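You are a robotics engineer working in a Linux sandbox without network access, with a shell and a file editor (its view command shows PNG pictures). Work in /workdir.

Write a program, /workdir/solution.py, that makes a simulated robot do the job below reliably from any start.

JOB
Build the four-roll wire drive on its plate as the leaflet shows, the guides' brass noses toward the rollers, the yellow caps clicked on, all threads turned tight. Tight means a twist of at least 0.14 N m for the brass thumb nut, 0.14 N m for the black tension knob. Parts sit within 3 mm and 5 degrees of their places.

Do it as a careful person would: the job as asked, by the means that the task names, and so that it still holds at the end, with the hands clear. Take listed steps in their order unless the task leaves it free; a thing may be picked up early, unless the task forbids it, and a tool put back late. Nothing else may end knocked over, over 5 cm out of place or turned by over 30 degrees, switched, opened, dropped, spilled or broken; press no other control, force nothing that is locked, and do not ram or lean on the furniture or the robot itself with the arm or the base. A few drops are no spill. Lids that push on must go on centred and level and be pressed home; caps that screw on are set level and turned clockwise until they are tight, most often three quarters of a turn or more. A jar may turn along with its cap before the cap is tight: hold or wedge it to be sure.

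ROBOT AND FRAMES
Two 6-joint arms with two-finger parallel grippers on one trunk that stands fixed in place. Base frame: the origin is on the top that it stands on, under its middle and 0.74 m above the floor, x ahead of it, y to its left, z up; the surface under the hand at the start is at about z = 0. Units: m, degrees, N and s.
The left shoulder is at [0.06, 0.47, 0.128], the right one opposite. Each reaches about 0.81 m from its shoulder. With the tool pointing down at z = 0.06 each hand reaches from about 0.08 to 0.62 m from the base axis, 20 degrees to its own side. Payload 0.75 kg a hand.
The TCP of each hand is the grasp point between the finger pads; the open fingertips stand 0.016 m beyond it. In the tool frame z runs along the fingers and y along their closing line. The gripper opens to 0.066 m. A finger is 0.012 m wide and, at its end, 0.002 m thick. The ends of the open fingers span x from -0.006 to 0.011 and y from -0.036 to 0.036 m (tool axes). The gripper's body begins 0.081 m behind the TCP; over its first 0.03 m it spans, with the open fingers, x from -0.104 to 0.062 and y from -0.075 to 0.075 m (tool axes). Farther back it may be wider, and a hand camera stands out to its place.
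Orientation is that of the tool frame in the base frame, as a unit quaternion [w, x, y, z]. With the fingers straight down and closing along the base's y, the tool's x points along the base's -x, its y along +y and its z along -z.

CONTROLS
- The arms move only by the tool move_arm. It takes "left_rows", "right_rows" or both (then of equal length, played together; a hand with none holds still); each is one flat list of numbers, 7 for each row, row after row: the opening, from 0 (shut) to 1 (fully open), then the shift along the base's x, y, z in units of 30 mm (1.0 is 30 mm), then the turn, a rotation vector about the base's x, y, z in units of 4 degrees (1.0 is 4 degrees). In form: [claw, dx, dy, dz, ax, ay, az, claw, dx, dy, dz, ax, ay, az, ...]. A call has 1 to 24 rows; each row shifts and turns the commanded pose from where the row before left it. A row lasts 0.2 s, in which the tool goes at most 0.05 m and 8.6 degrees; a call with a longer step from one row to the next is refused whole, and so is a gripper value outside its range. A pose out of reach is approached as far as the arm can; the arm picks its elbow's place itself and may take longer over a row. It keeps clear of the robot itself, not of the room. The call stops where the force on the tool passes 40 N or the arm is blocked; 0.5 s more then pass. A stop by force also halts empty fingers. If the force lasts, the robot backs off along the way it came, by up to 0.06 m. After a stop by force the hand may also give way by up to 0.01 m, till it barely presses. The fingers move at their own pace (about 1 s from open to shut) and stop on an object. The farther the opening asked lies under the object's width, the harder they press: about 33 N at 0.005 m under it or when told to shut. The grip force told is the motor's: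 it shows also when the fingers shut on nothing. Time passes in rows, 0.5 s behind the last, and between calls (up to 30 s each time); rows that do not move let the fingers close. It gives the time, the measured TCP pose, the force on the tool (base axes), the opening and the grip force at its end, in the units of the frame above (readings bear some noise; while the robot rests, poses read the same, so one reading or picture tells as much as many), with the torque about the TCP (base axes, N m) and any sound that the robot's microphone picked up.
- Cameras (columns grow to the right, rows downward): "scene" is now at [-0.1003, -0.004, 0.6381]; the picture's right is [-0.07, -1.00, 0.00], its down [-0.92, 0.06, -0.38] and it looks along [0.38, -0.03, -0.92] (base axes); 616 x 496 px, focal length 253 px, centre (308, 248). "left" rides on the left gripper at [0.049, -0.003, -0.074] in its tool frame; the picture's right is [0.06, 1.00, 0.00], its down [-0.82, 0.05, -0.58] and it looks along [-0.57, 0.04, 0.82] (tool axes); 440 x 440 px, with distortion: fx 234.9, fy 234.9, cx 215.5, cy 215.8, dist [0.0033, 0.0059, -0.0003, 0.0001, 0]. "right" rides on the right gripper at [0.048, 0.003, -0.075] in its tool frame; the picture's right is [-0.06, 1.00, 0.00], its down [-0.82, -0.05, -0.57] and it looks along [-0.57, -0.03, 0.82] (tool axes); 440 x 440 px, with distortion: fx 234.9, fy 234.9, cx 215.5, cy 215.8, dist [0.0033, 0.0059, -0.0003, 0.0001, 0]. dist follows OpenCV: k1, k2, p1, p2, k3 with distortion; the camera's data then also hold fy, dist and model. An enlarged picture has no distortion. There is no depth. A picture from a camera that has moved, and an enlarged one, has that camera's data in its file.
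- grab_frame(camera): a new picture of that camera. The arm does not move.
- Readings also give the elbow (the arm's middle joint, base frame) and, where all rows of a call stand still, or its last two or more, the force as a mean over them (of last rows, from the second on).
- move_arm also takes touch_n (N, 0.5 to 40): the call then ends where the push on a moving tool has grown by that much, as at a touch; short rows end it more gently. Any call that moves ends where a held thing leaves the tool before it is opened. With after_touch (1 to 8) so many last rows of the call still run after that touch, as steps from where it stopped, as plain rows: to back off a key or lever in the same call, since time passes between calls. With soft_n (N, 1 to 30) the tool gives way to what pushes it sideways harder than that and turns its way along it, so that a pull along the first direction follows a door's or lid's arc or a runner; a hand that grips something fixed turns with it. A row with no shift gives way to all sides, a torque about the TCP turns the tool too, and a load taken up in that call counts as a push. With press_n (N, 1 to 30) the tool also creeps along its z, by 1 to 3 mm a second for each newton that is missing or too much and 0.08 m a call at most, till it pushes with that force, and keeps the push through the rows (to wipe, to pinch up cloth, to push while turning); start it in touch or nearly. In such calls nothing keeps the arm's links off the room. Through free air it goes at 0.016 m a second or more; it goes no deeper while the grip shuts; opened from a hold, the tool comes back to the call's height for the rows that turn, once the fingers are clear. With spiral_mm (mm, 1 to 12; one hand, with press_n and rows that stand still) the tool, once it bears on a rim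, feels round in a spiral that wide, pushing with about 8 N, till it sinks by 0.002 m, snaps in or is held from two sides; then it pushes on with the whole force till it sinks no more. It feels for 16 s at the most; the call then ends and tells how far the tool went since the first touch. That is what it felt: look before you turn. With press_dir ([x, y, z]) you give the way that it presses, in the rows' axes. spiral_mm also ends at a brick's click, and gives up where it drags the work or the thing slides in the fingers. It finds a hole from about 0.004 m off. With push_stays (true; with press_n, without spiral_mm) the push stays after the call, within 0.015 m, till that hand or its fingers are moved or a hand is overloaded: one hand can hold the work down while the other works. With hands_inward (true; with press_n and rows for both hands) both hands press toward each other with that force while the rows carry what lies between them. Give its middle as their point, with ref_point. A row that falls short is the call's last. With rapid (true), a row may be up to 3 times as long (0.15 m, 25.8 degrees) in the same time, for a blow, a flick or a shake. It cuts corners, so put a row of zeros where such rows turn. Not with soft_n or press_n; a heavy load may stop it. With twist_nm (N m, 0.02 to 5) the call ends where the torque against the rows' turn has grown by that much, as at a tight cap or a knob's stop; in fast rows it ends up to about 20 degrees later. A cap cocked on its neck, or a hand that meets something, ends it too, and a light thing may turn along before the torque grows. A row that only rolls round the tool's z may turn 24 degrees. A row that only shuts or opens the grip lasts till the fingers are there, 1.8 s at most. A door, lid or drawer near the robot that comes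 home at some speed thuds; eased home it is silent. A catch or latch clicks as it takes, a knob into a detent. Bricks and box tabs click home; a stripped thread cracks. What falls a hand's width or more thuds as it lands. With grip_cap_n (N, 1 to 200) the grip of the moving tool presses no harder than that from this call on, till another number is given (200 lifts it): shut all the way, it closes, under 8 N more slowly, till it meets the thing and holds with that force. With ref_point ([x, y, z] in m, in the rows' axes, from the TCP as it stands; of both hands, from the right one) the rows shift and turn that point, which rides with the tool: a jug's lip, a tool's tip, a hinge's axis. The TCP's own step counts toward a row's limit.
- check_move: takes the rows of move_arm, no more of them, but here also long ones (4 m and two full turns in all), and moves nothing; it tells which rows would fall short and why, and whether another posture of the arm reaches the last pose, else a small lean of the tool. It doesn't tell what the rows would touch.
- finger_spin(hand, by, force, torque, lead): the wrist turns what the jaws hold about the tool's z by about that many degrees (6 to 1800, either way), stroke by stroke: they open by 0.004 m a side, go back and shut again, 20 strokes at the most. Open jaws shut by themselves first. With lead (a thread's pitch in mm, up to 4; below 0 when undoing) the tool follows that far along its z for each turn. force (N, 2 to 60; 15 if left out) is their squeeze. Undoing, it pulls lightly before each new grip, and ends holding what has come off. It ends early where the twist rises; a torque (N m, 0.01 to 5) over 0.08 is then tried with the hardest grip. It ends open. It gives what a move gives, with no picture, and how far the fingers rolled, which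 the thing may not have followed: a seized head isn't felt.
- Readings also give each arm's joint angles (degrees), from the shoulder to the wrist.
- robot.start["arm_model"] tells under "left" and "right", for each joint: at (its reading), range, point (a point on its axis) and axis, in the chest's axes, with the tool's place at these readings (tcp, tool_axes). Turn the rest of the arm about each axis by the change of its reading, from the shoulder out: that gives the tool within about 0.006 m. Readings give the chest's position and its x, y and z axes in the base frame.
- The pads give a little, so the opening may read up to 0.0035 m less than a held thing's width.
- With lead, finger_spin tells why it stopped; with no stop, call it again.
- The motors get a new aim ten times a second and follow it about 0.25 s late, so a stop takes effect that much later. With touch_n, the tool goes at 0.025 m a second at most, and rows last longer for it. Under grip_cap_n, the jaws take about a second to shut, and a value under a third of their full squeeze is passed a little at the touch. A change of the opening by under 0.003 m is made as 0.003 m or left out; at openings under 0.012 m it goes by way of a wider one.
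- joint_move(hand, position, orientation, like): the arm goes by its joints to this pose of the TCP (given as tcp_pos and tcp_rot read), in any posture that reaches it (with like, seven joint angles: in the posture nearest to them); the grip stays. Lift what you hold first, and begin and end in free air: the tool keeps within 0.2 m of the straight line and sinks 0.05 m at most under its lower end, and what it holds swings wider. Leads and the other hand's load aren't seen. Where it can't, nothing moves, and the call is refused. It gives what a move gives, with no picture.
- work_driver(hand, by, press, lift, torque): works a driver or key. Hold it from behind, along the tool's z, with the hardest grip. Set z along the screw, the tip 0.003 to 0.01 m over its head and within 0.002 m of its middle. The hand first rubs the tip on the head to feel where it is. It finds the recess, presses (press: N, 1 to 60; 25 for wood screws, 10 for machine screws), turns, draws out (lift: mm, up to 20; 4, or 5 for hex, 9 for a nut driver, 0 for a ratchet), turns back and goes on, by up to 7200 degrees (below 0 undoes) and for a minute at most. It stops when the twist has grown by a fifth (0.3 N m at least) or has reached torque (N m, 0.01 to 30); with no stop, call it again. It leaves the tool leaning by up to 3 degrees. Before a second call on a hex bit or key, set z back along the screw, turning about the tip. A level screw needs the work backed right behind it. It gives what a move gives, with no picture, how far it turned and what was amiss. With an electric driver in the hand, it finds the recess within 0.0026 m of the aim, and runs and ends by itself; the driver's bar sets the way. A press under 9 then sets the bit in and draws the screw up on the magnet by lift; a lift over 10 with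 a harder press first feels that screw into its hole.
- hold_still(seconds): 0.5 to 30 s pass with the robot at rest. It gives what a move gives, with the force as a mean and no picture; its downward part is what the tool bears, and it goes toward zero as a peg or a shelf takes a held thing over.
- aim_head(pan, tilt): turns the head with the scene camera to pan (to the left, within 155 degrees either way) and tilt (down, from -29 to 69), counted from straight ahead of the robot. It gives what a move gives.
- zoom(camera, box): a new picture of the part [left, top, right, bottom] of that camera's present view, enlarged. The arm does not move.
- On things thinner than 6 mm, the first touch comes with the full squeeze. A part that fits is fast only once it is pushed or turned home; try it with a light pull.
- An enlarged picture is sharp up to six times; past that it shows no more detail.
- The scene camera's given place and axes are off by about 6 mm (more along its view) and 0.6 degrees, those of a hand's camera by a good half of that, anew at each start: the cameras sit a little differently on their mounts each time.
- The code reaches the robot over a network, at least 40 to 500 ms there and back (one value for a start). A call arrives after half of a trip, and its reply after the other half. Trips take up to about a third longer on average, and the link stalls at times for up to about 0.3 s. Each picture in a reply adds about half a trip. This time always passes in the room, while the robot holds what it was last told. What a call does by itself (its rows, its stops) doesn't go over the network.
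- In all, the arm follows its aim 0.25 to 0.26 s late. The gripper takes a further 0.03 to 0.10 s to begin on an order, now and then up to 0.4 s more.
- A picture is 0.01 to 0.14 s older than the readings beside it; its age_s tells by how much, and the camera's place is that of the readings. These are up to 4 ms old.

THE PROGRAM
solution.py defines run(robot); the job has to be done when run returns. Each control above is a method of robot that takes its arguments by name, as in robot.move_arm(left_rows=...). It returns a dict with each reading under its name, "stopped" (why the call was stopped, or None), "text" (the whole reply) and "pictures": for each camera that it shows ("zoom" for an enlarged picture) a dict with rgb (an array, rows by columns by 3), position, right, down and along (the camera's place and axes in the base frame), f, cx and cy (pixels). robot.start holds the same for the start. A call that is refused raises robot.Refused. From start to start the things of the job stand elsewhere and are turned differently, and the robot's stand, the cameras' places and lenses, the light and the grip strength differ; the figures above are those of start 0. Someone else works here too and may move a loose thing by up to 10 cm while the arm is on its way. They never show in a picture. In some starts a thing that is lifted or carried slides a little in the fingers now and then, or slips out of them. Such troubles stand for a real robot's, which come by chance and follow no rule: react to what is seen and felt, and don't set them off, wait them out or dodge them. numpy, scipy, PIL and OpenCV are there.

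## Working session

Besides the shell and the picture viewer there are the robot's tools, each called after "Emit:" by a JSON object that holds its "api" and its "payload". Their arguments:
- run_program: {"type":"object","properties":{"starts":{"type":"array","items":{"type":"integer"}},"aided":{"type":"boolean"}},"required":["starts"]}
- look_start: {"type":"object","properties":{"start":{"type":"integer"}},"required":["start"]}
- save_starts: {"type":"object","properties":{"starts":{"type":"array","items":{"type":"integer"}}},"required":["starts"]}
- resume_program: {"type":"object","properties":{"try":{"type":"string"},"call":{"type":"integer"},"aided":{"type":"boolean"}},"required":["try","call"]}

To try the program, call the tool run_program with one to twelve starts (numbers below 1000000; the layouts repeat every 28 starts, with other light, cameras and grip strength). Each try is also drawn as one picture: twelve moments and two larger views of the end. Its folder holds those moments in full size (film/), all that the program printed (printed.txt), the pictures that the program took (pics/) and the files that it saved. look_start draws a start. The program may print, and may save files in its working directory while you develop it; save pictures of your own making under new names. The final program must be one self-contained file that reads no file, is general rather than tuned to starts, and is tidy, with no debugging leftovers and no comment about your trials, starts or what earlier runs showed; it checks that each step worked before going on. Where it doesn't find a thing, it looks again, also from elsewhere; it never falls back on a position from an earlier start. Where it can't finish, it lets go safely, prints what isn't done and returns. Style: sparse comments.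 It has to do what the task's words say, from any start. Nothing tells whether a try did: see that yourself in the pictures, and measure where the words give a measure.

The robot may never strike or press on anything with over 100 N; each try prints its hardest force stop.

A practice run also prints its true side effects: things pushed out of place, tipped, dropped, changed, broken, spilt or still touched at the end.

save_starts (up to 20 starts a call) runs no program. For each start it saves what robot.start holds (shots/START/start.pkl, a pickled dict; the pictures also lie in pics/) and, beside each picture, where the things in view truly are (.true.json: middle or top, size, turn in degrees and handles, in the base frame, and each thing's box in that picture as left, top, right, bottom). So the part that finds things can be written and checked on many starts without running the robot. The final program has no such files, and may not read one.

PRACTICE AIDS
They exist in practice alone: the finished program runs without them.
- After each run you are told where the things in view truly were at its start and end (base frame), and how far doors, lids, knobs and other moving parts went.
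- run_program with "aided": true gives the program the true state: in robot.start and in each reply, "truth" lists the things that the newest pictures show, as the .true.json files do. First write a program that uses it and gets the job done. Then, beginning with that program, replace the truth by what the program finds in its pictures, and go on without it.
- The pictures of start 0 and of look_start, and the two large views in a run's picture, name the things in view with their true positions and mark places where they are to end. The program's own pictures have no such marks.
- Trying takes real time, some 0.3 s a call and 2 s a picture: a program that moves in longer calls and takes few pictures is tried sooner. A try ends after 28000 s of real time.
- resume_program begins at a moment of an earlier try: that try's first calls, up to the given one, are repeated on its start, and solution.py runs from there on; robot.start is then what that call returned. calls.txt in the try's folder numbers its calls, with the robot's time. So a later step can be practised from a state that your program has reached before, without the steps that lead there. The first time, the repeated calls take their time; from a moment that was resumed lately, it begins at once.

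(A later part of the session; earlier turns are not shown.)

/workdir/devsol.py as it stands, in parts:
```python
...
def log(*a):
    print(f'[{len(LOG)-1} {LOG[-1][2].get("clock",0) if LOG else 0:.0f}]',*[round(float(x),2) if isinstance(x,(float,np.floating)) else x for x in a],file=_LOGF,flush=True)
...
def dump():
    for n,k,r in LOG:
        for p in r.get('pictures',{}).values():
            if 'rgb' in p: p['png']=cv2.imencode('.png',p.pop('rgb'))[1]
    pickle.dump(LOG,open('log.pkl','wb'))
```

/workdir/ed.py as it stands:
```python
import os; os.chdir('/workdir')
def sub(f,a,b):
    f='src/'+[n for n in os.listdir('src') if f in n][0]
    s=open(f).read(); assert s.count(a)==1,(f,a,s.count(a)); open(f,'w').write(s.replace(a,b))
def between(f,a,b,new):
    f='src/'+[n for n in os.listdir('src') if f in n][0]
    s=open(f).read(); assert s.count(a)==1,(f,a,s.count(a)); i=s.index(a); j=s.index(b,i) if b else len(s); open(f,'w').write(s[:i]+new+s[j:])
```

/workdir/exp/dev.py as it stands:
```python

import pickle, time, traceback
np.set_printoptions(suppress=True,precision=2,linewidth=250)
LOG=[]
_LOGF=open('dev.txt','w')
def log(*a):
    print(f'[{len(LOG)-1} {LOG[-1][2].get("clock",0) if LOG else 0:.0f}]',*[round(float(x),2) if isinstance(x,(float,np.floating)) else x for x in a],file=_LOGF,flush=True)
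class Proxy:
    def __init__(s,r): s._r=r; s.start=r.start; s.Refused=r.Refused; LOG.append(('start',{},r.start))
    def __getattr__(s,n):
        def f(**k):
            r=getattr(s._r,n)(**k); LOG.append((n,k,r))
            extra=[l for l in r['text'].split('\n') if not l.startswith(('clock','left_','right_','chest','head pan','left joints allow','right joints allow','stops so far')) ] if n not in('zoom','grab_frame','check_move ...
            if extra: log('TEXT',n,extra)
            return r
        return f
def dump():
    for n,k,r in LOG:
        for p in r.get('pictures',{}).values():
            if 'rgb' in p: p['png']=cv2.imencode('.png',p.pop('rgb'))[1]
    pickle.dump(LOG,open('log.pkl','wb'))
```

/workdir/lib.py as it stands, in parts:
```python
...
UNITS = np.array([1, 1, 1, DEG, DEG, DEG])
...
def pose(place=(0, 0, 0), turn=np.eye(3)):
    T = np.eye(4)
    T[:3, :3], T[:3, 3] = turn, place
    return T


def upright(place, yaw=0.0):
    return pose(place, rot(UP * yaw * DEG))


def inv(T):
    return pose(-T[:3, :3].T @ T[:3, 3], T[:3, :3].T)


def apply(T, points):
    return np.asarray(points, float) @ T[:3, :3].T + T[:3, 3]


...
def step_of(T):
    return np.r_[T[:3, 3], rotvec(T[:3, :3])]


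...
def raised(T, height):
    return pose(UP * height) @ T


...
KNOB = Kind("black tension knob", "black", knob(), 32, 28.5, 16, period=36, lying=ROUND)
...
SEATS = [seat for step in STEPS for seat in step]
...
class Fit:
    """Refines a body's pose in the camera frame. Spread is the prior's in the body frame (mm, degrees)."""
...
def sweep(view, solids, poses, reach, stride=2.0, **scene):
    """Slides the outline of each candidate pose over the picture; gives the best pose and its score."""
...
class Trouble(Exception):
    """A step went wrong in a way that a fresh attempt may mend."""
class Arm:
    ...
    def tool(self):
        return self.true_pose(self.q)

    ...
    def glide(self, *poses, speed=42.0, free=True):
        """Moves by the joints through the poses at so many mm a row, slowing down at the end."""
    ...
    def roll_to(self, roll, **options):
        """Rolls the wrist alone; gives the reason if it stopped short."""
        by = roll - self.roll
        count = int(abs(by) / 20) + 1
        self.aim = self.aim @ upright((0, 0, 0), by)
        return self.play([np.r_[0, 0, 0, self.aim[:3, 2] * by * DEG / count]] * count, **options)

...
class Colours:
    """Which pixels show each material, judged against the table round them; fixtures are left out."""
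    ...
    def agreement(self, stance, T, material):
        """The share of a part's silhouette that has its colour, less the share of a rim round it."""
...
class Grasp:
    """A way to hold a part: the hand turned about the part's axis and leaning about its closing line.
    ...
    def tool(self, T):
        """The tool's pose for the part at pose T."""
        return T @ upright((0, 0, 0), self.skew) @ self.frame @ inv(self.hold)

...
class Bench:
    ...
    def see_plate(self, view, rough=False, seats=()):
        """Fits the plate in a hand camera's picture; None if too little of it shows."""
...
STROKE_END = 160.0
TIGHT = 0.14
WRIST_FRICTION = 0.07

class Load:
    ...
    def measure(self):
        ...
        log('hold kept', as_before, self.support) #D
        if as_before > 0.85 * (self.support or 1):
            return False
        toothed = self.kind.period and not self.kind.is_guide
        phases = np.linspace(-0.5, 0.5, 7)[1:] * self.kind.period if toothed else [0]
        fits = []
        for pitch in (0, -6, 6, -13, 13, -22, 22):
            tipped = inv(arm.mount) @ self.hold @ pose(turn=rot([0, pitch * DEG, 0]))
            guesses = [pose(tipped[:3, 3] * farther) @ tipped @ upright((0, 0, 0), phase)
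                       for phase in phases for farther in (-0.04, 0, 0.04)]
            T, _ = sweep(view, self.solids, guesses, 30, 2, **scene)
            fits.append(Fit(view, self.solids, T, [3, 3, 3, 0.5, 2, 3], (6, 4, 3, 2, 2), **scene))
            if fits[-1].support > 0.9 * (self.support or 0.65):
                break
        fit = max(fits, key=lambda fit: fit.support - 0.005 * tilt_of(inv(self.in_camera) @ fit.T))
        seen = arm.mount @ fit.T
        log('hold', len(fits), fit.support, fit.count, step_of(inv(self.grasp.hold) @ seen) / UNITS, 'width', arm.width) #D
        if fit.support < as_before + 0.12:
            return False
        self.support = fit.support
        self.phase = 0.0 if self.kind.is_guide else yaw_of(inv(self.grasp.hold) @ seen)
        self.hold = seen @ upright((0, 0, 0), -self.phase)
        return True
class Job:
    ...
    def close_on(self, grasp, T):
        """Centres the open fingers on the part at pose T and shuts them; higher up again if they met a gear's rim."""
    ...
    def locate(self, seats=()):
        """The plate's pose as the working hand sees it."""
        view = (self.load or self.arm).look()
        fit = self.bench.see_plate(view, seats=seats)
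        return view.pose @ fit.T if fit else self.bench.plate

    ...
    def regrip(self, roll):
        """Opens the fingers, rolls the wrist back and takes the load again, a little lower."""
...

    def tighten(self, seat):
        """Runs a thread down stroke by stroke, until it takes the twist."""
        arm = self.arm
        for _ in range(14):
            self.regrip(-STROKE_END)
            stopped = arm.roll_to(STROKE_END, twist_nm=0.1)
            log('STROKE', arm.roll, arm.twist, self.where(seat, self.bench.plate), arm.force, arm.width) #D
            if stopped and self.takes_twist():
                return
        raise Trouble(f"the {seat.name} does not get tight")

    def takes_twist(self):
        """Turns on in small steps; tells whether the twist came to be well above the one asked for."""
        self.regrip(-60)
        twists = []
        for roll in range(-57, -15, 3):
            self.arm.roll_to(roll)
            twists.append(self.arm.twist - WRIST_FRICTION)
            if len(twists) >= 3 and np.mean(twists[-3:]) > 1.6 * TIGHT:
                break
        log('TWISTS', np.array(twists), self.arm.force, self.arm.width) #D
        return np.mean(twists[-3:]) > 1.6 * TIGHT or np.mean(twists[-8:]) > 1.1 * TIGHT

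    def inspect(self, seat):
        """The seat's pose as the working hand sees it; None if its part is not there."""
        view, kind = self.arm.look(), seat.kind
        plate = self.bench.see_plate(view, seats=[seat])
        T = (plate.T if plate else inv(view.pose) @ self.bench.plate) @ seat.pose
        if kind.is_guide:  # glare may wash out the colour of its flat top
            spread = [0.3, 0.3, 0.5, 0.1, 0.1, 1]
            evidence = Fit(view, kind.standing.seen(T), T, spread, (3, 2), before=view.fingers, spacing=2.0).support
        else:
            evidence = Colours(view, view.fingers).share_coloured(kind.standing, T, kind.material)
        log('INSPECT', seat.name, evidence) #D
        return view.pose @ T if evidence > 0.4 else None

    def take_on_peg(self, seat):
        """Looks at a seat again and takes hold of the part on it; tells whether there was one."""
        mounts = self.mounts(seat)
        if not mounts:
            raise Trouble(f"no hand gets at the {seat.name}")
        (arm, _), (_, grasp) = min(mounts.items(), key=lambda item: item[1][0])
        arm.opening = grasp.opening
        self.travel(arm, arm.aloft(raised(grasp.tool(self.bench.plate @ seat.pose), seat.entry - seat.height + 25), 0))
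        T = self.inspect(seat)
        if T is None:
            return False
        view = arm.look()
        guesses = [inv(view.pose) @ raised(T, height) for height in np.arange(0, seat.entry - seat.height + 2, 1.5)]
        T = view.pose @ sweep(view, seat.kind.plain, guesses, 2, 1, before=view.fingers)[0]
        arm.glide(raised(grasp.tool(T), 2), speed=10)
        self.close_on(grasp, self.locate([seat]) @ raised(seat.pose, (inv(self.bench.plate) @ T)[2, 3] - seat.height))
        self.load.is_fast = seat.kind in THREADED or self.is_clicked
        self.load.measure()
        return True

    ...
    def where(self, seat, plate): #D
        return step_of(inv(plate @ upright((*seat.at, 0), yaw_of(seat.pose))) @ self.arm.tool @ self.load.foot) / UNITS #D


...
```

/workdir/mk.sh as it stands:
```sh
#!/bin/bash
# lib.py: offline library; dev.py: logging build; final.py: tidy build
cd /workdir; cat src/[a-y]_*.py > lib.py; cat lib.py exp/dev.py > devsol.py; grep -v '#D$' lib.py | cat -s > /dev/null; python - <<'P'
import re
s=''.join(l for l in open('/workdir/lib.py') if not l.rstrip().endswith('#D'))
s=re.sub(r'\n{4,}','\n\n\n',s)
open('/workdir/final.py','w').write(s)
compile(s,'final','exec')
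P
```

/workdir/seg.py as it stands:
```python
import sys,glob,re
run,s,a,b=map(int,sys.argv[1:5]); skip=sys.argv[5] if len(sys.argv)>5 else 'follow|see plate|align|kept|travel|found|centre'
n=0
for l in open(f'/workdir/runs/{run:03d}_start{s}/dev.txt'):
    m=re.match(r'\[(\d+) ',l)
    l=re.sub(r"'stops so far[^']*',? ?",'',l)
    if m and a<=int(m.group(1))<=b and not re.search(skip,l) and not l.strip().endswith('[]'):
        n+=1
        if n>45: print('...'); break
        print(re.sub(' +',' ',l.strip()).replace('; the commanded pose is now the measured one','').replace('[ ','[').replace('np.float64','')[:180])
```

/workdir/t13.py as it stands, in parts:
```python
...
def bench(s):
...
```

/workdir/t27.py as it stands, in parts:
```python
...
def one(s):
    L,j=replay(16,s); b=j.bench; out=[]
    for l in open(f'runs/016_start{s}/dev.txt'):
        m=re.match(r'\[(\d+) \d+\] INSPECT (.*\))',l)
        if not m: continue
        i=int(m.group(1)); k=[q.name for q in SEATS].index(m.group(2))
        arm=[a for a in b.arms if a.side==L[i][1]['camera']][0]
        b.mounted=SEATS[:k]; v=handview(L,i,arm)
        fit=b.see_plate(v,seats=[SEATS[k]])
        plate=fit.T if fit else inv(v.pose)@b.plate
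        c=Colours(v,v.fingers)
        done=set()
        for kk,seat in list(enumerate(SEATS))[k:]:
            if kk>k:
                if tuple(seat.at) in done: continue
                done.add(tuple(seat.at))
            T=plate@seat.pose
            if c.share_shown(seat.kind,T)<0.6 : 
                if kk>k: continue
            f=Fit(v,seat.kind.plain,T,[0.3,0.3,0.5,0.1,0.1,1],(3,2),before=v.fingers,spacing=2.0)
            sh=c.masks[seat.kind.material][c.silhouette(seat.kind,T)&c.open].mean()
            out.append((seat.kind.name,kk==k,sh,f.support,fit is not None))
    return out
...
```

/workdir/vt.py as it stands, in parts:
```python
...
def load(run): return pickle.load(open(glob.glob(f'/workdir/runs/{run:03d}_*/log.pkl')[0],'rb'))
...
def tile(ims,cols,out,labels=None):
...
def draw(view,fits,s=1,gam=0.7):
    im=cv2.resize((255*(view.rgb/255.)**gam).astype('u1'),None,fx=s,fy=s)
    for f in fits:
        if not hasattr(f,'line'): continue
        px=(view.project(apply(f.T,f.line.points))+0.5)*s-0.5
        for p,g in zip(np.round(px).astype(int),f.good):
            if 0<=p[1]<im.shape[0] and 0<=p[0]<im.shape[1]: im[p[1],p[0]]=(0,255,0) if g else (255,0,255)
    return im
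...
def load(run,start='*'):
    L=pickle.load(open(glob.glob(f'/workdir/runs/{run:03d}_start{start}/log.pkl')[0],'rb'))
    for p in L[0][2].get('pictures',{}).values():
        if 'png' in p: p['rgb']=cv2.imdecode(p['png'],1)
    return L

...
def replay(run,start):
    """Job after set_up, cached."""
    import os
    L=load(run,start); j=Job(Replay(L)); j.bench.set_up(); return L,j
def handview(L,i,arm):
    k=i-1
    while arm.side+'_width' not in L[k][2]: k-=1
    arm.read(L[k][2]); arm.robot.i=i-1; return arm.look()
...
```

```bash
cd /workdir && for d in runs/03[0-5]_* runs/027_*; do grep -m3 gripped $d/dev.txt | tail -1 | awk '{printf "%s ", $NF}'; done | tr ' ' '\n' | sort -n | tr '\n' ' '; echo; grep -h TWISTS runs/035_start75/dev.txt | tail -5 | sed 's/  */ /g'; python seg.py 35 55 725 790 | cut -c1-170;  python seg.py 35 28 40 75 | cut -c1-170; python seg.py 35 48 750 775
```

```text
19.8 19.9 20.7 20.8 21.8 22.0 22.5 23.2 24.0 24.5 24.6 24.6 25.8 26.3 26.8 27.2 27.2 28.3 30.4 30.9 31.4 31.7 31.8 32.0 32.5 32.5 32.5 32.6 32.7 32.8 32.8 32.8 32.8 32.8 32.9 32.9 33.1 33.1 33.1 33.2 33.2 33.2 33.2 33.2 33.2 33.2 33.2 33.3 33.3 33.3 33.3 33.3 33.4 
[1838 2288] TWISTS [0.18 0.21 0.19 0.19 0.16 0.07 0.07 0.13 0.11 0.19 0.19 0.18 0.14 0.12] [ 0.1 -1.4 0.1] 22.9
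[1861 2313] TWISTS [0.07 0.12 0.16 0.25 0.18 0.21 0.16 0.12 0.14 0.16 0.18 0.18 0.18 0.17] [ 0.4 -1. -1.1] 23.0
[1943 2464] TWISTS [0.14 0.2 0.16 0.16 0.12 0.19 0.19 0.21 0.27 0.23] [-2. -6.6 -0.6] 22.9
[2015 2603] TWISTS [0.1 0.17 0.22 0.24 0.26] [-2. 1. 1.] 27.5
[2090 2748] TWISTS [0.22 0.21 0.25] [-0.2 -3.4 -0.5] 27.7
[725 0] hold 7 0.4 102 [-4.2 0.34 -0.11 0.43 0.95 -4.18] width 27.3
[737 1114] PUSH black tension knob (right) [0.48 0.6 42.97 0.8 -0.24 -0.07] [-2.1 -1.5 7.7]
[739 1118] WIGGLE 2 [-0.71 -0.46 43.08 0.57 0.13 -0.14] [-1.7 -2.3 -0.5]
[741 1122] WIGGLE 4 [-2.12 -3.1 37.32 -0.17 1.04 -0.37] [-3. -2. -6.2]
[743 0] ENTERED 37.5 [-2.62 -3.46 37.74 -0.28 1.16 -0.4 ] [-3. -2. -6.2]
[743 0] TROUBLE black tension knob (right) the black tension knob (right) did not go onto its peg
[747 0] hold 2 0.41 119 [-1.19 0.21 -3.21 0.64 -5.13 -4.26] width 27.3
[759 1139] PUSH black tension knob (right) [0.48 0.28 42.93 -0.04 0.68 -0.25] [-0.2 -0.2 10. ]
[761 1144] WIGGLE 2 [0.46 0.34 43.01 0.06 0.7 -0.31] [0.5 0.9 1.4]
[763 1148] WIGGLE 4 [-2.44 -3.18 37.07 -0.78 1.8 -0.52] [-1.5 -0.9 -2.9]
[764 0] hold 1 0.42 112 [-3.89 0.32 -0.21 0.31 -0.63 -4.19] width 27.3
[765 0] ENTERED 37.5 [-2.86 -3.68 37.25 -0.88 1.88 -0.53] [-1.5 -0.9 -2.9]
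[765 0] TROUBLE black tension knob (right) the black tension knob (right) did not go onto its peg
[767 1151] RELAY right [180. -90. 16.] False 75 0
[770 0] hold 1 0.63 157 [-0.35 0.15 -4.45 0.05 -0.63 -4.63] width 27.3
[774 1165] plan black tension knob (right) right [180. -90. 0.] pick 75 0 12.0 44.5
[776 0] plan black tension knob (right) right [179.81 -89.52 0.08] pick 75 0 12.0 44.5
[778 0] at part 0.57 0.97 [180.19 -90.37 -0.13] [0.38 -0.85 -0.22]
[780 1172] gripped 27.3 33.0
[782 0] hold 1 0.61 152 [0.45 0.14 0.55 0.35 -0.17 3.83] width 27.3
[788 1182] PUSH black tension knob (right) [0.7 -0.47 32.98 0.17 0.26 -0.04] [-0.3 -1.2 -3.6]
[790 0] ENTERED 37.5 [0.7 -0.54 32.63 0.17 0.28 -0.05] [-0.3 -1.2 -3.6]
[44 95] PUSH cream drive gear (front) [-0.32 0.06 14.4 0.9 0.15 -0.08] [3.3 -7.4 1.1]
[46 0] ENTERED 24.3 [0.11 0.1 13.56 0.88 0.11 -0.11] [3.3 -7.4 1.1]
[51 0] PRESSED 3 2 [0.2 -0.28 5.52 -0.02 -0.1 0.04] [-3.1 7.6 -1.6]
[55 0] PRESSED 4 2 [0.06 0.07 6.6 0.5 0.22 0.07] [-3.6 7.2 -1.3]
[59 0] PRESSED 7 2 [-0.09 0.12 7.15 1.21 0.65 0.06] [-4.3 8.1 -1.3]
[59 0] TROUBLE cream drive gear (front) the cream drive gear (front) did not go home
[65 124] PUSH cream drive gear (front) [0.39 -0.34 22.87 -0.14 0.25 0.15] [1. -2.5 1.5]
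[67 128] WIGGLE 2 [-0.16 0.26 15.99 0.31 0.72 0.23] [-1.6 5.6 -2. ]
[69 0] ENTERED 24.3 [-0.1 0.35 16.04 0.33 0.68 0.26] [-1.6 5.6 -2. ]
[74 0] PRESSED 3 2 [-0.03 0.12 2.35 -0.18 0.08 -0.06] [-1.6 1.3 -0.3]
[750 1361] gripped 27.4 22.2
[752 0] hold 3 0.59 139 [-0.04 -0.02 -0.01 -0.47 0.77 -8.11] width 27.4
[758 1375] PUSH black tension knob (right) [0.21 -0.94 34.84 -1.39 -0.09 0.15] [-4.4 -6.5 -1.4]
[760 0] ENTERED 37.5 [0.57 -0.67 36.06 -1.3 -0.13 0.19] [-4.4 -6.5 -1.4]
[760 0] TROUBLE black tension knob (right) the black tension knob (right) did not go onto its peg
[770 1390] PUSH black tension knob (right) [0.65 -0.88 32.55 -1.6 0.54 -0.12] [-3.2 -3.3 -2.7]
[771 0] hold 7 0.43 103 [-0.88 -0.01 1.33 -0.21 -6.21 -7.85] width 27.4
[772 0] ENTERED 37.5 [0.47 -1.07 32.59 -1.6 0.61 -0.14] [-3.2 -3.3 -2.7]
```

```bash
cd /workdir && cat src/c_fit.py; grep -h '\] hold [0-9]' runs/035_*/dev.txt runs/033_*/dev.txt | sed 's/  */ /g; s/\[ /[/g' | awk '$5<0.5' | wc -l;  grep -h '\] hold [0-9]' runs/035_*/dev.txt runs/033_*/dev.txt | wc -l;  grep '\] hold [0-9]' runs/035_*/dev.txt runs/033_*/dev.txt | sed 's/  */ /g; s/\[ /[/g; s/runs.//; s/.dev.txt//' | awk '$5<0.5' | head -40
```

```text
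# ---------------------------------------------------------------- fitting shapes to pictures

class View:
    """An undistorted picture with its lens and the camera pose that the robot reports."""

    def __init__(self, picture):
        self.rgb = np.asarray(picture["rgb"])
        self.smooth = cv2.GaussianBlur(self.rgb.astype(np.float32), (0, 0), 0.7)
        self.size = np.array(self.rgb.shape[1::-1])
        self.f = picture["f"]
        self.centre = np.array([picture["cx"], picture["cy"]]) - 0.5
        axes = np.array([picture[k] for k in ("right", "down", "along")], float).T
        self.reported = pose(np.array(picture["position"]) * 1000, Rotation.from_matrix(axes).as_matrix())

    def project(self, points):
        return points[..., :2] / np.maximum(points[..., 2:], 5.0) * self.f + self.centre

    def contains(self, pixels, margin=0):
        return np.all((pixels >= margin) & (pixels <= self.size - 1 - margin), axis=-1)

    def sample(self, pixels):
        grid = pixels.reshape(len(pixels), -1, 2).astype(np.float32)
        found = cv2.remap(self.smooth, grid, None, cv2.INTER_LINEAR, borderMode=cv2.BORDER_REPLICATE)
        return found.reshape(*pixels.shape[:-1], 3)


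def contrast_table():
    """For each pair of materials, the colour direction that rises from the first to the second."""
    table = np.zeros((len(MATERIALS), len(MATERIALS), 3))
    for i, (inner, inner_spread) in enumerate(MATERIALS.values()):
        for j, (outer, outer_spread) in enumerate(MATERIALS.values()):
            if inner is None or outer is None:
                continue
            change = np.subtract(outer, inner)
            spread = np.outer(inner, inner) * inner_spread ** 2 + np.outer(outer, outer) * outer_spread ** 2
            way = np.linalg.solve(spread + 150 * np.eye(3), change)
            if way @ change > 1.5:
                table[i, j] = way / np.linalg.norm(way)
    return table


CONTRAST = contrast_table()
MATERIAL_INDEX = {name: i for i, name in enumerate(MATERIALS)}


def paint(view, bodies):
    """Paints convex solids back to front; gives the picture of their numbers and their hulls."""
    numbers = np.zeros(view.rgb.shape[:2], np.int16)
    hulls = []
    for solids, T in bodies:
        for corners, _ in solids:
            points = apply(T, corners)
            pixels = view.project(points)
            order = cv2.convexHull(pixels.astype(np.float32), returnPoints=False)[:, 0]
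            hulls.append((corners[order], pixels[order], points[order, 2]))
            if points[:, 2].max() > 5:
                cv2.fillConvexPoly(numbers, np.round(pixels[order] * 8).astype(np.int32), len(hulls), shift=3)
    return numbers, hulls


class Outline:
    """Points along the visible, contrasting silhouettes of a body at pose T in the camera frame."""

    def __init__(self, view, solids, T, behind=(), before=(), spacing=3.0, gap=2.0):
        bodies = [*behind, (solids, T), *before]
        numbers, hulls = paint(view, bodies)
        material = np.array([MATERIAL_INDEX["table"]] + [MATERIAL_INDEX[m] for body, _ in bodies for _, m in body])
        first = sum(len(body) for body, _ in behind)
        points, normals, owner = [np.zeros((0, 3))], [np.zeros((0, 2))], [np.zeros(0, int)]
        for k in range(first, first + len(solids)):
            corners, pixels, depth = hulls[k]
            sides = np.roll(pixels, -1, 0) - pixels
            length = np.hypot(*sides.T) + 1e-9
            usable = length * (np.minimum(depth, np.roll(depth, -1)) > 5)
            ends = np.cumsum(usable)
            along = np.arange(spacing / 2, ends[-1], spacing)
            i = np.searchsorted(ends, along)
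            j = (i + 1) % len(pixels)
            share = 1 - (ends[i] - along) / length[i]
            share = share * depth[i] / (share * depth[i] + (1 - share) * depth[j])
            points.append(corners[i] + (corners[j] - corners[i]) * share[:, None])
            normals.append(sides[i][:, ::-1] * [1, -1] / length[i, None])
            owner.append(np.full(len(i), k + 1))
        points, normals, owner = map(np.concatenate, (points, normals, owner))
        pixels = view.project(apply(T, points))
        seen = view.contains(pixels, 2 * gap + 1)
        points, normals, owner, pixels = points[seen], normals[seen], owner[seen], pixels[seen]
        inner, outer, beyond = (numbers[tuple(np.round(pixels + normals * d).astype(int).T[::-1])]
                                for d in (-gap, 0.6 * gap, 1.6 * gap))
        way = CONTRAST[material[owner], material[outer]]
        keep = (material[inner] == material[owner]) & (outer < owner) & (material[beyond] == material[outer])
        any_colour = np.isin([material[owner], material[outer]], [MATERIAL_INDEX["face"], MATERIAL_INDEX["side"]]).any(0)
        usable = (material[owner] != material[outer]) & (np.maximum(material[owner], material[outer]) < MATERIAL_INDEX["mixed"])
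        keep &= way.any(1) | any_colour & usable
        self.view = view
        self.points, self.normals, self.pixels, self.way = points[keep], normals[keep], pixels[keep], way[keep]

    def __len__(self):
        return len(self.points)

    def rise(self, change):
        """Changes of colour (points by candidates by 3) as measured along the contrast expected at each point."""
        return np.where(self.way.any(1)[:, None], np.einsum("nkc,nc->nk", change, self.way), np.linalg.norm(change, axis=2))

    def scores(self, pixels, reach):
        """How well each candidate set of pixels (points by candidates by 2) lies on edges."""
        across = self.normals[:, None] * reach
        return np.tanh(self.rise(self.view.sample(pixels + across) - self.view.sample(pixels - across)) / 40).mean(0)

    def edges(self, reach):
        """Offset along each normal to the most likely edge, and its steepness."""
        steps = np.arange(-reach - 1.5, reach + 1.6, 0.5)
        profile = self.view.sample(self.pixels[:, None] + steps[:, None] * self.normals[:, None])
        slope = self.rise(profile[:, 4:] - profile[:, :-4]) / 2
        low, mid, high = slope[:, :-2], slope[:, 1:-1], slope[:, 2:]
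        steps = steps[3:-3]
        merit = mid * (mid >= low) * (mid >= high) * np.exp(-0.5 * (steps / reach) ** 2)
        best = np.arange(len(mid)), merit.argmax(1)
        bend = np.minimum(low[best] - 2 * mid[best] + high[best], -1e-6)
        offset = steps[best[1]] + np.clip(0.25 * (low[best] - high[best]) / bend, -0.25, 0.25)
        return offset, mid[best] * (merit[best] > 0)

    def jacobian(self, T):
        """Pixels of motion along each normal for a small step of the body in its own frame."""
        p = apply(T, self.points)
        pull = np.c_[self.normals, -(self.normals * p[:, :2]).sum(1) / p[:, 2]] * self.view.f / p[:, 2:] @ T[:3, :3]
        return np.c_[pull, np.cross(self.points, pull)]


class Fit:
    """Refines a body's pose in the camera frame. Spread is the prior's in the body frame (mm, degrees)."""

    def __init__(self, view, solids, T, spread, reaches, **scene):
        prior, belief = T, np.diag(1 / (spread * UNITS) ** 2)
        self.T, self.support, self.count, self.information = T, 0.0, 0, belief
        for reach in reaches:
            line = Outline(view, solids, T, **scene)
            if len(line) < 12:
                self.support, self.count = 0.0, 0
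                return
            offset, steepness = line.edges(reach)
            found = line.pixels + line.normals * offset[:, None]
            trust = np.clip((steepness - 1.0) / 8, 0, 1)
            for scale in (reach, reach / 2, reach / 3, reach / 4):
                miss = ((found - view.project(apply(T, line.points))) * line.normals).sum(1)
                weight = trust / (1 + (miss / scale) ** 2) ** 2
                J = line.jacobian(T)
                self.information = J.T @ (J * weight[:, None]) + belief
                T = T @ nudge(np.linalg.solve(self.information, J.T @ (weight * miss) - belief @ step_of(inv(prior) @ T)))
            on_edge = (np.abs(miss) < 1.0) & (steepness > 2.0)
            self.T, self.support, self.count = T, on_edge.mean(), int(on_edge.sum())
            self.line, self.good = line, on_edge #D


def sweep(view, solids, poses, reach, stride=2.0, **scene):
    """Slides the outline of each candidate pose over the picture; gives the best pose and its score."""
    offsets = np.arange(-reach, reach + 0.1, stride)
    shifts = np.stack(np.meshgrid(offsets, offsets), -1).reshape(-1, 2)
    best, best_score = poses[0], -1.0
    for T in poses:
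        line = Outline(view, solids, T, spacing=5.0, **scene)
        if len(line) < 8:
            continue
        scores = line.scores(line.pixels[:, None] + shifts, stride)
        if scores.max() > best_score:
            middle = apply(T, line.points).mean(0)
            moved = middle + np.r_[shifts[scores.argmax()] * middle[2] / view.f, 0]
            best, best_score = pose(moved - middle) @ T, scores.max()
    return best, best_score


14
894
035_start46:[644 0] hold 7 0.49 123 [1.04 0.04 -0.15 0.15 -2.09 -8.13] width 27.4
035_start48:[678 0] hold 7 0.4 107 [1.05 -0.07 -1.25 0.06 -1.33 -3.95] width 27.6
035_start48:[683 0] hold 7 0.43 111 [0.94 -0.07 -1.1 -0.11 -1.58 -4.23] width 27.6
035_start48:[771 0] hold 7 0.43 103 [-0.88 -0.01 1.33 -0.21 -6.21 -7.85] width 27.4
035_start55:[725 0] hold 7 0.4 102 [-4.2 0.34 -0.11 0.43 0.95 -4.18] width 27.3
035_start55:[747 0] hold 2 0.41 119 [-1.19 0.21 -3.21 0.64 -5.13 -4.26] width 27.3
035_start55:[764 0] hold 1 0.42 112 [-3.89 0.32 -0.21 0.31 -0.63 -4.19] width 27.3
033_start35:[574 0] hold 7 0.49 130 [-0.32 -0.15 0.13 -0.01 0.3 -0.24] width 22.7
033_start36:[668 0] hold 7 0.43 120 [-1.08 -0.09 0.38 -0.75 -5.53 12.83] width 27.4
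033_start36:[750 0] hold 7 0.44 116 [0.09 0.16 0.82 0.48 -5.74 -11.75] width 27.4
033_start39:[728 0] hold 7 0.44 114 [-3.27 -0.49 4.02 0.03 -1.49 6.4 ] width 27.4
033_start42:[234 0] hold 7 0.37 68 [-0.88 3.1 -6.92 0.06 26.09 0.22] width 35.3
033_start42:[782 0] hold 7 0.49 114 [-1.13 0.05 1.36 0.06 -6.01 -0.09] width 27.3
033_start45:[350 0] hold 7 0.47 166 [0.17 -0.13 0.02 0.1 -0.21 0.06] width 12.5
```

```bash
cd /workdir && cat > t67.py <<'E'
from vt import *
import re,time
from multiprocessing import Pool
C=[(35,46,[644]),(35,48,[678,683,771]),(35,55,[725,747,764]),(33,36,[668,750]),(33,39,[728]),(33,42,[782])]
def get(a):
    run,s,I=a; L,j=replay(run,s); o=[]
    for i in I:
        arm=j.bench.arms[L[i][1]['camera']=='right']; v=handview(L,i,arm); o.append((s,i,v,arm.mount))
    return o
import os
if not os.path.exists('knobs.pkl'): pickle.dump(sum(Pool(2).map(get,C),[]),open('knobs.pkl','wb'))
g=Grasp(KNOB,0,0,0,0); solids=[(apply(inv(g.frame),c),m) for c,m in KNOB.fine]
ims=[]
for s,i,v,mount in pickle.load(open('knobs.pkl','rb')):
    F=[]
    for far in (0,0.04,-0.04):
        for ph in np.linspace(-0.5,0.5,7)[1:]*36:
            t=inv(mount)@g.hold; T,sc=sweep(v,solids,[pose(t[:3,3]*far)@t@upright((0,0,0),ph)],30,2,behind=v.fingers)
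            f=Fit(v,solids,T,[3,3,3,.5,2,3],(6,4,3,2,2),behind=v.fingers); F.append((f.support,far,ph,sc,f))
    F.sort(key=lambda x:-x[0]); b=max(F,key=lambda x:x[3])
    print(s,i,*[(round(float(x[0]),2),x[1],round(x[2]),round(float(x[3]),2),(step_of(inv(g.hold)@mount@x[4].T)/UNITS).round(1).tolist()) for x in (F[0],b)])
    ims.append(cv2.resize(draw(v,[F[0][4]],gam=0.5),(330,330)))
tile(ims,4,'a')
E
python t67.py
```

```text
46 644 (0.59, 0, 6, 0.32, [0.0, 0.1, 0.7, -0.0, -0.1, 7.0]) (0.59, 0, 6, 0.32, [0.0, 0.1, 0.7, -0.0, -0.1, 7.0])
48 678 (0.45, 0, -6, 0.29, [0.2, -0.2, -0.7, -0.0, 0.6, -2.4]) (0.45, 0, -6, 0.29, [0.2, -0.2, -0.7, -0.0, 0.6, -2.4])
48 683 (0.48, 0, -6, 0.27, [0.1, -0.2, -0.5, -0.2, 0.3, -2.7]) (0.39, -0.04, 0, 0.29, [-4.2, -0.6, 4.7, -0.4, 0.1, -4.1])
48 771 (0.56, 0, 0, 0.31, [-0.0, -0.0, 0.1, -0.1, -0.2, -2.1]) (0.56, 0, 0, 0.31, [-0.0, -0.0, 0.1, -0.1, -0.2, -2.1])
55 725 (0.61, 0.04, 0, 0.34, [-0.2, 0.1, -5.0, 0.0, 0.7, 1.2]) (0.41, -0.04, 0, 0.35, [-4.7, 0.2, 0.4, -0.2, 2.1, 1.8])
55 747 (0.57, 0.04, 6, 0.26, [-0.4, 0.1, -4.5, 0.1, 0.4, 1.4]) (0.54, 0.04, 0, 0.33, [-0.3, 0.1, -4.7, 0.1, 0.4, 0.9])
55 764 (0.56, 0.04, 0, 0.28, [-0.3, 0.2, -4.6, -0.0, -0.5, 1.1]) (0.4, -0.04, 0, 0.41, [-4.0, 0.3, -0.0, 0.2, -0.6, 1.9])
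36 668 (0.62, 0, 6, 0.3, [-0.4, -0.0, -0.5, 0.0, 0.5, 12.3]) (0.6, 0, 12, 0.4, [-0.4, -0.1, -0.4, -0.1, 0.5, 13.1])
36 750 (0.67, 0, 0, 0.38, [0.9, 0.0, -0.4, -0.0, 0.2, 0.3]) (0.67, 0, 0, 0.38, [0.9, 0.0, -0.4, -0.0, 0.2, 0.3])
39 728 (0.68, 0, 12, 0.3, [-0.2, -0.1, 0.5, -0.3, -0.1, 15.1]) (0.67, 0, 18, 0.35, [-0.2, -0.1, 0.5, -0.3, -0.2, 15.5])
42 782 (0.65, 0, 0, 0.35, [-0.3, -0.1, 0.1, 0.0, 0.3, -2.8]) (0.65, 0, 0, 0.35, [-0.3, -0.1, 0.1, 0.0, 0.3, -2.8])
```

View /workdir/v/a.png

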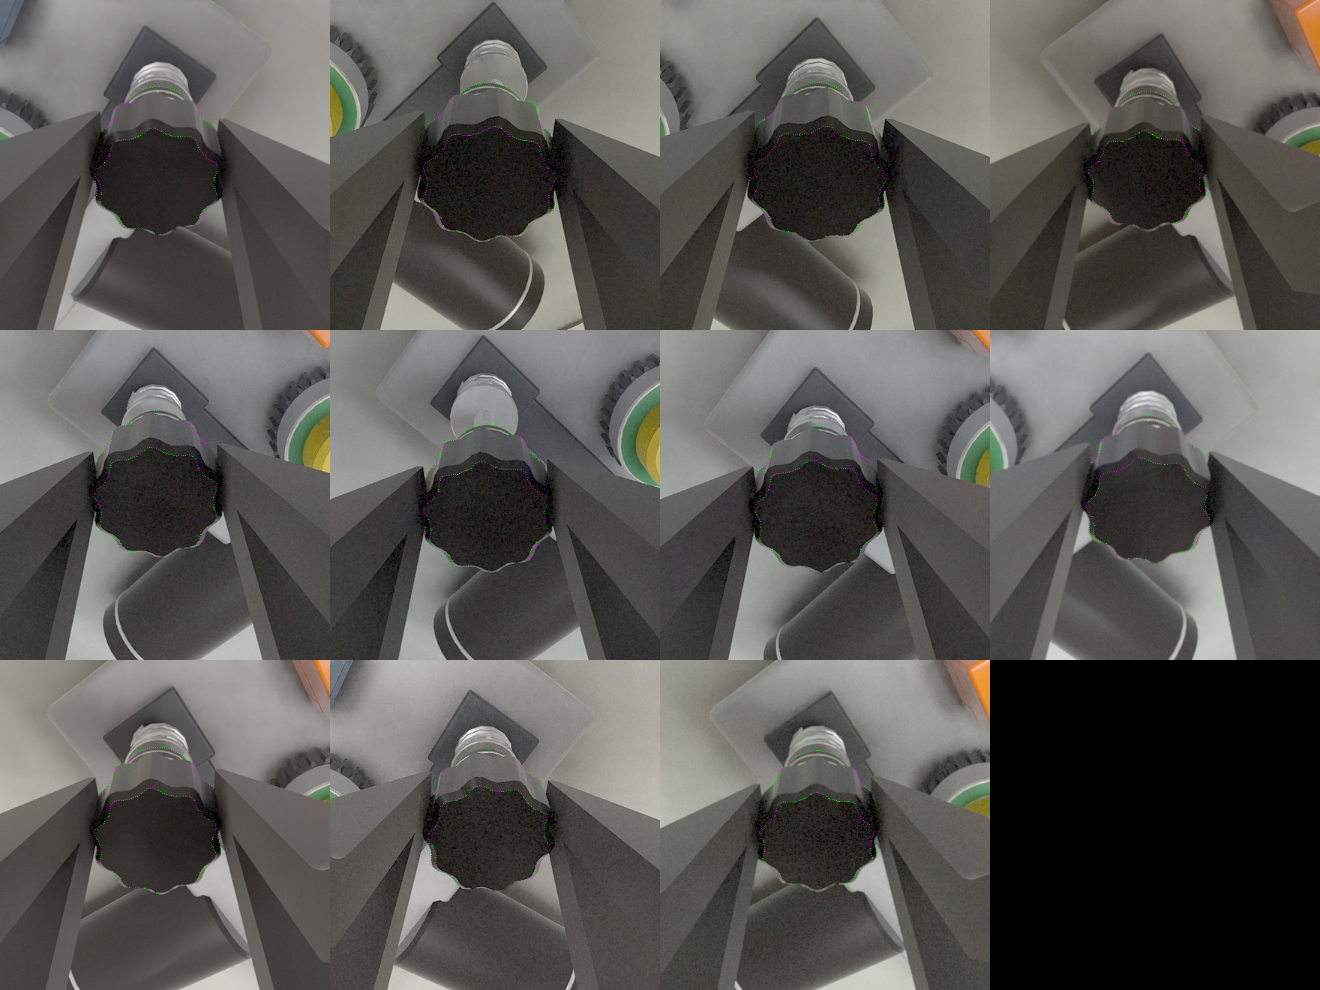

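```bash
cd /workdir && cat > t68.py <<'E'
from vt import *
import re
L,j=replay(35,75); b=j.bench
I=[(int(m.group(1)),m.group(2)) for l in open('runs/035_start75/dev.txt') if (m:=re.match(r'\[(\d+) \d+\] INSPECT (.*\))',l))]
for i,name in I:
    k=[s.name for s in SEATS].index(name); seat=SEATS[k]; b.mounted=SEATS[:k]; kind=seat.kind
    arm=b.arms[L[i][1]['camera']=='right']; v=handview(L,i,arm)
    pl=b.see_plate(v,seats=[seat]); T=(pl.T if pl else inv(v.pose)@b.plate)@seat.pose
    H=np.arange(0,seat.entry-seat.height+2,1.5); G=[T@pose((0,0,h)) for h in H]; c=Colours(v,v.fingers)
    A=np.array([c.agreement(kind.standing,g,kind.material) for g in G])
    S=np.array([sweep(v,kind.plain,[g],2,1,before=v.fingers)[1] for g in G])
    F=np.array([sweep(v,kind.fine,[g],2,1,before=v.fingers)[1] for g in G])
    print(i,name[:22],'agree',H[A.argmax()],A.max().round(2),'plain',H[S.argmax()],S.max().round(2),'fine',H[F.argmax()],F.max().round(2),'sum',H[(A+S).argmax()])
E
python t68.py
```

```text
50 cream drive gear (fron agree 1.5 0.83 plain 0.0 0.3 fine 1.5 0.61 sum 1.5
76 black hub gear (front  agree 4.5 0.67 plain 7.5 0.4 fine 0.0 0.26 sum 6.0
108 black hub gear (front  agree 1.5 0.71 plain 1.5 0.52 fine 0.0 0.37 sum 1.5
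132 black hub gear (rear l agree 3.0 0.49 plain 1.5 0.35 fine 0.0 0.29 sum 1.5
161 black hub gear (rear r agree 9.0 0.46 plain 0.0 0.33 fine 1.5 0.29 sum 1.5
200 red feed roller (front agree 0.0 0.9 plain 0.0 0.79 fine 1.5 0.79 sum 0.0
232 red feed roller (front agree 0.0 0.78 plain 1.5 0.76 fine 1.5 0.77 sum 0.0
261 green pressure roller  agree 1.5 0.85 plain 1.5 0.6 fine 0.0 0.6 sum 1.5
287 green pressure roller  agree 0.0 0.84 plain 0.0 0.57 fine 1.5 0.56 sum 0.0
317 white middle guide (mi agree 0.0 0.01 plain 1.5 0.65 fine 1.5 0.78 sum 1.5
342 blue inlet guide (left agree 0.0 0.82 plain 1.5 0.36 fine 1.5 0.41 sum 0.0
375 orange outlet guide (r agree 0.0 0.85 plain 0.0 0.47 fine 0.0 0.52 sum 0.0
395 yellow axle cap (rear  agree 3.0 0.95 plain 1.5 0.35 fine 6.0 0.3 sum 3.0
429 yellow axle cap (rear  agree 1.5 0.94 plain 0.0 0.42 fine 0.0 0.35 sum 1.5
695 brass thumb nut (front agree 4.5 0.72 plain 10.5 0.08 fine 0.0 0.64 sum 4.5
1012 brass thumb nut (front agree 1.5 0.7 plain 9.0 0.07 fine 3.0 0.62 sum 3.0
1218 brass thumb nut (front agree 4.5 0.68 plain 4.5 0.08 fine 3.0 0.63 sum 4.5
1554 brass thumb nut (front agree 1.5 0.72 plain 9.0 0.06 fine 0.0 0.58 sum 3.0
1760 brass thumb nut (front agree 1.5 0.67 plain 1.5 0.09 fine 1.5 0.6 sum 1.5
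1864 brass thumb nut (front agree 3.0 0.68 plain 1.5 0.06 fine 1.5 0.64 sum 1.5
1946 brass thumb nut (front agree 1.5 0.71 plain 10.5 0.11 fine 1.5 0.65 sum 1.5
2018 black tension knob (le agree 3.0 0.78 plain 1.5 0.64 fine 0.0 0.38 sum 1.5
2093 black tension knob (ri agree 3.0 0.57 plain 0.0 0.58 fine 0.0 0.35 sum 0.0
```

```bash
cd /workdir && python - <<'E'
from ed import *
between('job','''            guesses = [pose(tipped[:3, 3] * farther)''','''        fit = max(fits, key''','''            for farther in (0, 0.04, -0.04):
                guesses = [pose(tipped[:3, 3] * farther) @ tipped @ upright((0, 0, 0), phase) for phase in phases]
                T, _ = sweep(view, self.solids, guesses, 30, 2, **scene)
                fits.append(Fit(view, self.solids, T, [3, 3, 3, 0.5, 2, 3], (6, 4, 3, 2, 2), **scene))
            if max(fit.support for fit in fits) > 0.9 * (self.support or 0.65):
                break
''')
between('job','''        guesses = [inv(view.pose) @ raised(T, height)''','''        self.load.is_fast = seat.kind in''','''
        def match(height):
            guess = inv(view.pose) @ raised(T, height)
            return sum(sweep(view, shape, [guess], 2, 1, before=view.fingers)[1] for shape in (seat.kind.plain, seat.kind.fine))

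        height = max(np.arange(0, seat.entry - seat.height + 2, 1.5), key=match)
        arm.glide(raised(grasp.tool(T), height + 2), speed=10)
        self.close_on(grasp, self.locate([seat]) @ raised(seat.pose, height))
''')
between('job','''    def tighten(self, seat):''','''    def inspect''','''    def tighten(self, seat):
        """Runs a thread down stroke by stroke, until it takes the twist."""
        arm, twists = self.arm, []
        for _ in range(14):
            self.regrip(-STROKE_END)
            stopped = arm.roll_to(STROKE_END, twist_nm=0.1)
            log('STROKE', arm.roll, arm.twist, self.where(seat, self.bench.plate), arm.force, arm.width) #D
            if stopped and (twist := self.twist_taken()) > 0.7 * TIGHT:
                twists.append(twist)
                if np.mean(twists) > TIGHT * TWIST_MARGINS[len(twists) - 1]:
                    return
                if len(twists) == len(TWIST_MARGINS):
                    break
        raise Trouble(f"the {seat.name} does not get tight")

    def twist_taken(self):
        """Turns on in small steps; gives the twist that built up before it was ample or the fingers slid."""
        self.regrip(-60)
        readings, highest = [0.0, 0.0], 0.0
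        for roll in range(-57, -15, 3):
            self.arm.roll_to(roll)
            readings.append(self.arm.twist - WRIST_FRICTION)
            highest = max(highest, np.mean(readings[-3:]))
            if highest > TIGHT * TWIST_MARGINS[0]:
                break
        log('TWISTS', highest, np.array(readings[2:]), self.arm.force, self.arm.width) #D
        return highest

''')
sub('job','''WRIST_FRICTION = 0.07''','''TWIST_MARGINS = (1.6, 1.25, 1.2, 1.1)  # the more often a twist has been read, the less noise is left in its mean
WRIST_FRICTION = 0.07''')
E
./mk.sh; python seg.py 35 52 168 192 'see plate|kept|travel|found|centre' | head -30; python seg.py 35 51 90 112
```

```text
[169 263] follow left 23 q [72. 51. 34. -11. 82. -135.] way [-1. 1. 1. 1. -1. 1.] lag [-0.03 0.49 0.74 0.11 0.09 -0.31] dq [-0.33 -0.28 0.87 0.25 -0.15 -0.09] err [1.95 2.76 -2.28]
[170 0] hold 1 0.77 261 [-0.41 -0.23 0.75 1.09 0.26 1.32] width 20.9
[171 0] align [-1.51 -2.69] 8.76 -0.0
[172 265] follow left 1 q [72. 51. 33. -11. 81. -135.] way [0. 1. 0. 1. -1. 0.] lag [-0.3 0.56 0.61 0.07 0.01 -0.16] dq [-0. -0.11 -0.46 0.17 -0.21 0.02] err [0.08 -2.12 4.04]
[173 0] align [0.13 2.35] 9.12 0.0
[174 267] follow left 3 q [72. 52. 32. -10. 83. -135.] way [0. 1. 0. -1. 1. 0.] lag [-0.25 1.49 -0.74 0.49 0.79 -0.16] dq [0.04 0.85 -1.55 0.41 0.83 0.03] err [-1.26 -1.72 -0.79]
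[175 0] align [1.1 1.48] 4.19 -0.0
[176 269] follow left 3 q [72. 52. 33. -11. 82. -135.] way [0. 0. 0. -1. 1. 0.] lag [-0.25 2.29 0.41 0.21 -0.33 -0.16] dq [0.03 -0.06 1.19 0.08 -0.33 0.03] err [-1.29 1.88 -6.32]
[177 0] align [1.19 -1.63] -2.06 -0.0
[178 271] follow left 3 q [72. 52. 32. -11. 82. -135.] way [0. -1. 0. -1. -1. 0.] lag [-0.26 2.97 0.17 0.26 0.19 -0.36] dq [0. 0.66 -0.44 0.12 0. -0.19] err [-0.14 -1.07 -4.56]
[179 0] align [0.59 1.23] 0.47 0.0
[180 274] follow left 3 q [72. 52. 33. -11. 82. -135.] way [0. -1. 0. -1. 1. 0.] lag [-0.23 2.57 0.69 0.36 -0.27 -0.36] dq [0.01 -0. 0.56 0.2 -0.24 -0.02] err [-1.01 0.46 -3.23]
[181 0] align [0.98 -0.47] 1.34 0.0
[182 276] follow left 3 q [72. 52. 32. -11. 82. -135.] way [0. -1. 0. -1. -1. 0.] lag [-0.24 2.95 0.04 0.45 0.59 -0.36] dq [0.01 0.38 -1. 0.22 0.4 -0.05] err [-0.39 -1.53 1.5 ]
[183 0] align [0.6 1.46] 6.35 0.0
[184 278] follow left 3 q [72. 52. 33. -11. 82. -135.] way [0. 0. 0. -1. 1. 0.] lag [-0.21 2. 0.59 0.55 0.07 -0.36] dq [0.02 0.04 0.4 0.24 0.2 -0.04] err [-1.52 1.38 -3.16]
[185 0] align [1.56 -1.76] 3.06 -0.0
[186 280] follow left 3 q [72. 52. 33. -11. 82. -135.] way [0. 1. 0. -1. -1. 0.] lag [-0.21 1.6 0.32 0.42 0.21 -0.16] dq [0.04 0.86 -0.47 0.02 -0.02 0.16] err [-0.14 -1.14 -6.44]
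[187 0] align [0.13 1.22] -3.6 -0.0
[188 282] follow left 3 q [72. 51. 33. -11. 82. -135.] way [0. -1. 0. -1. 1. 0.] lag [-0.22 2.17 0.83 0.39 -0.12 -0.16] dq [0.01 -0.51 0.52 -0.02 -0.02 -0.03] err [-0.39 1.13 2.36]
[189 0] align [0.38 -1.35] 7.51 -0.0
[190 284] follow left 1 q [72. 51. 33. -11. 82. -135.] way [0. 0. 0. 0. -1. 0.] lag [-0.18 1.22 0.32 0.06 0.45 -0.06] dq [0.03 -0.05 -0.43 -0.08 0.23 0.07] err [0.06 -0.46 2.97]
[191 0] align [-0.23 0.76] 10.97 -0.0
[192 286] follow left 3 q [72. 52. 33. -11. 82. -135.] way [0. 1. 0. 0. 1. 0.] lag [-0.18 0.76 0.87 0.06 -0.3 0.04] dq [0.01 -0.08 0.5 -0.02 -0.21 0.12] err [-0.23 0.65 -1.97]
[192 286] TROUBLE black hub gear (rear right) the black hub gear (rear right) could not be lined up
[90 138] gripped 21.4 24.6
[92 0] hold 1 0.81 383 [0.19 -0.07 -1.73 -0.06 -0.57 0.33] width 21.4
[100 152] PUSH black hub gear (front right) [-0.09 0.04 22.93 0.2 -0.07 -0.06] [0. -1.4 0.8]
[102 156] WIGGLE 2 [-1.4 1.29 18.39 0.35 0.33 0.03] [-0.1 -1.3 -2.2]
[103 0] hold 7 0.72 311 [0.58 -0.23 -2. 0.18 -10.12 -1.54] width 21.4
[104 0] ENTERED 24 [0.46 -0.42 18.53 -6.27 -6.46 -0.01] [-0.1 -1.3 -2.2]
[104 0] TROUBLE black hub gear (front right) the black hub gear (front right) did not go onto its peg
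[112 169] PUSH black hub gear (front right) [0.27 -0.38 18.32 0.08 0.27 0.32] [2.2 -6.2 0.5]
```

```bash
cd /workdir && cp devsol.py solution.py
```

```text
(no output)
```

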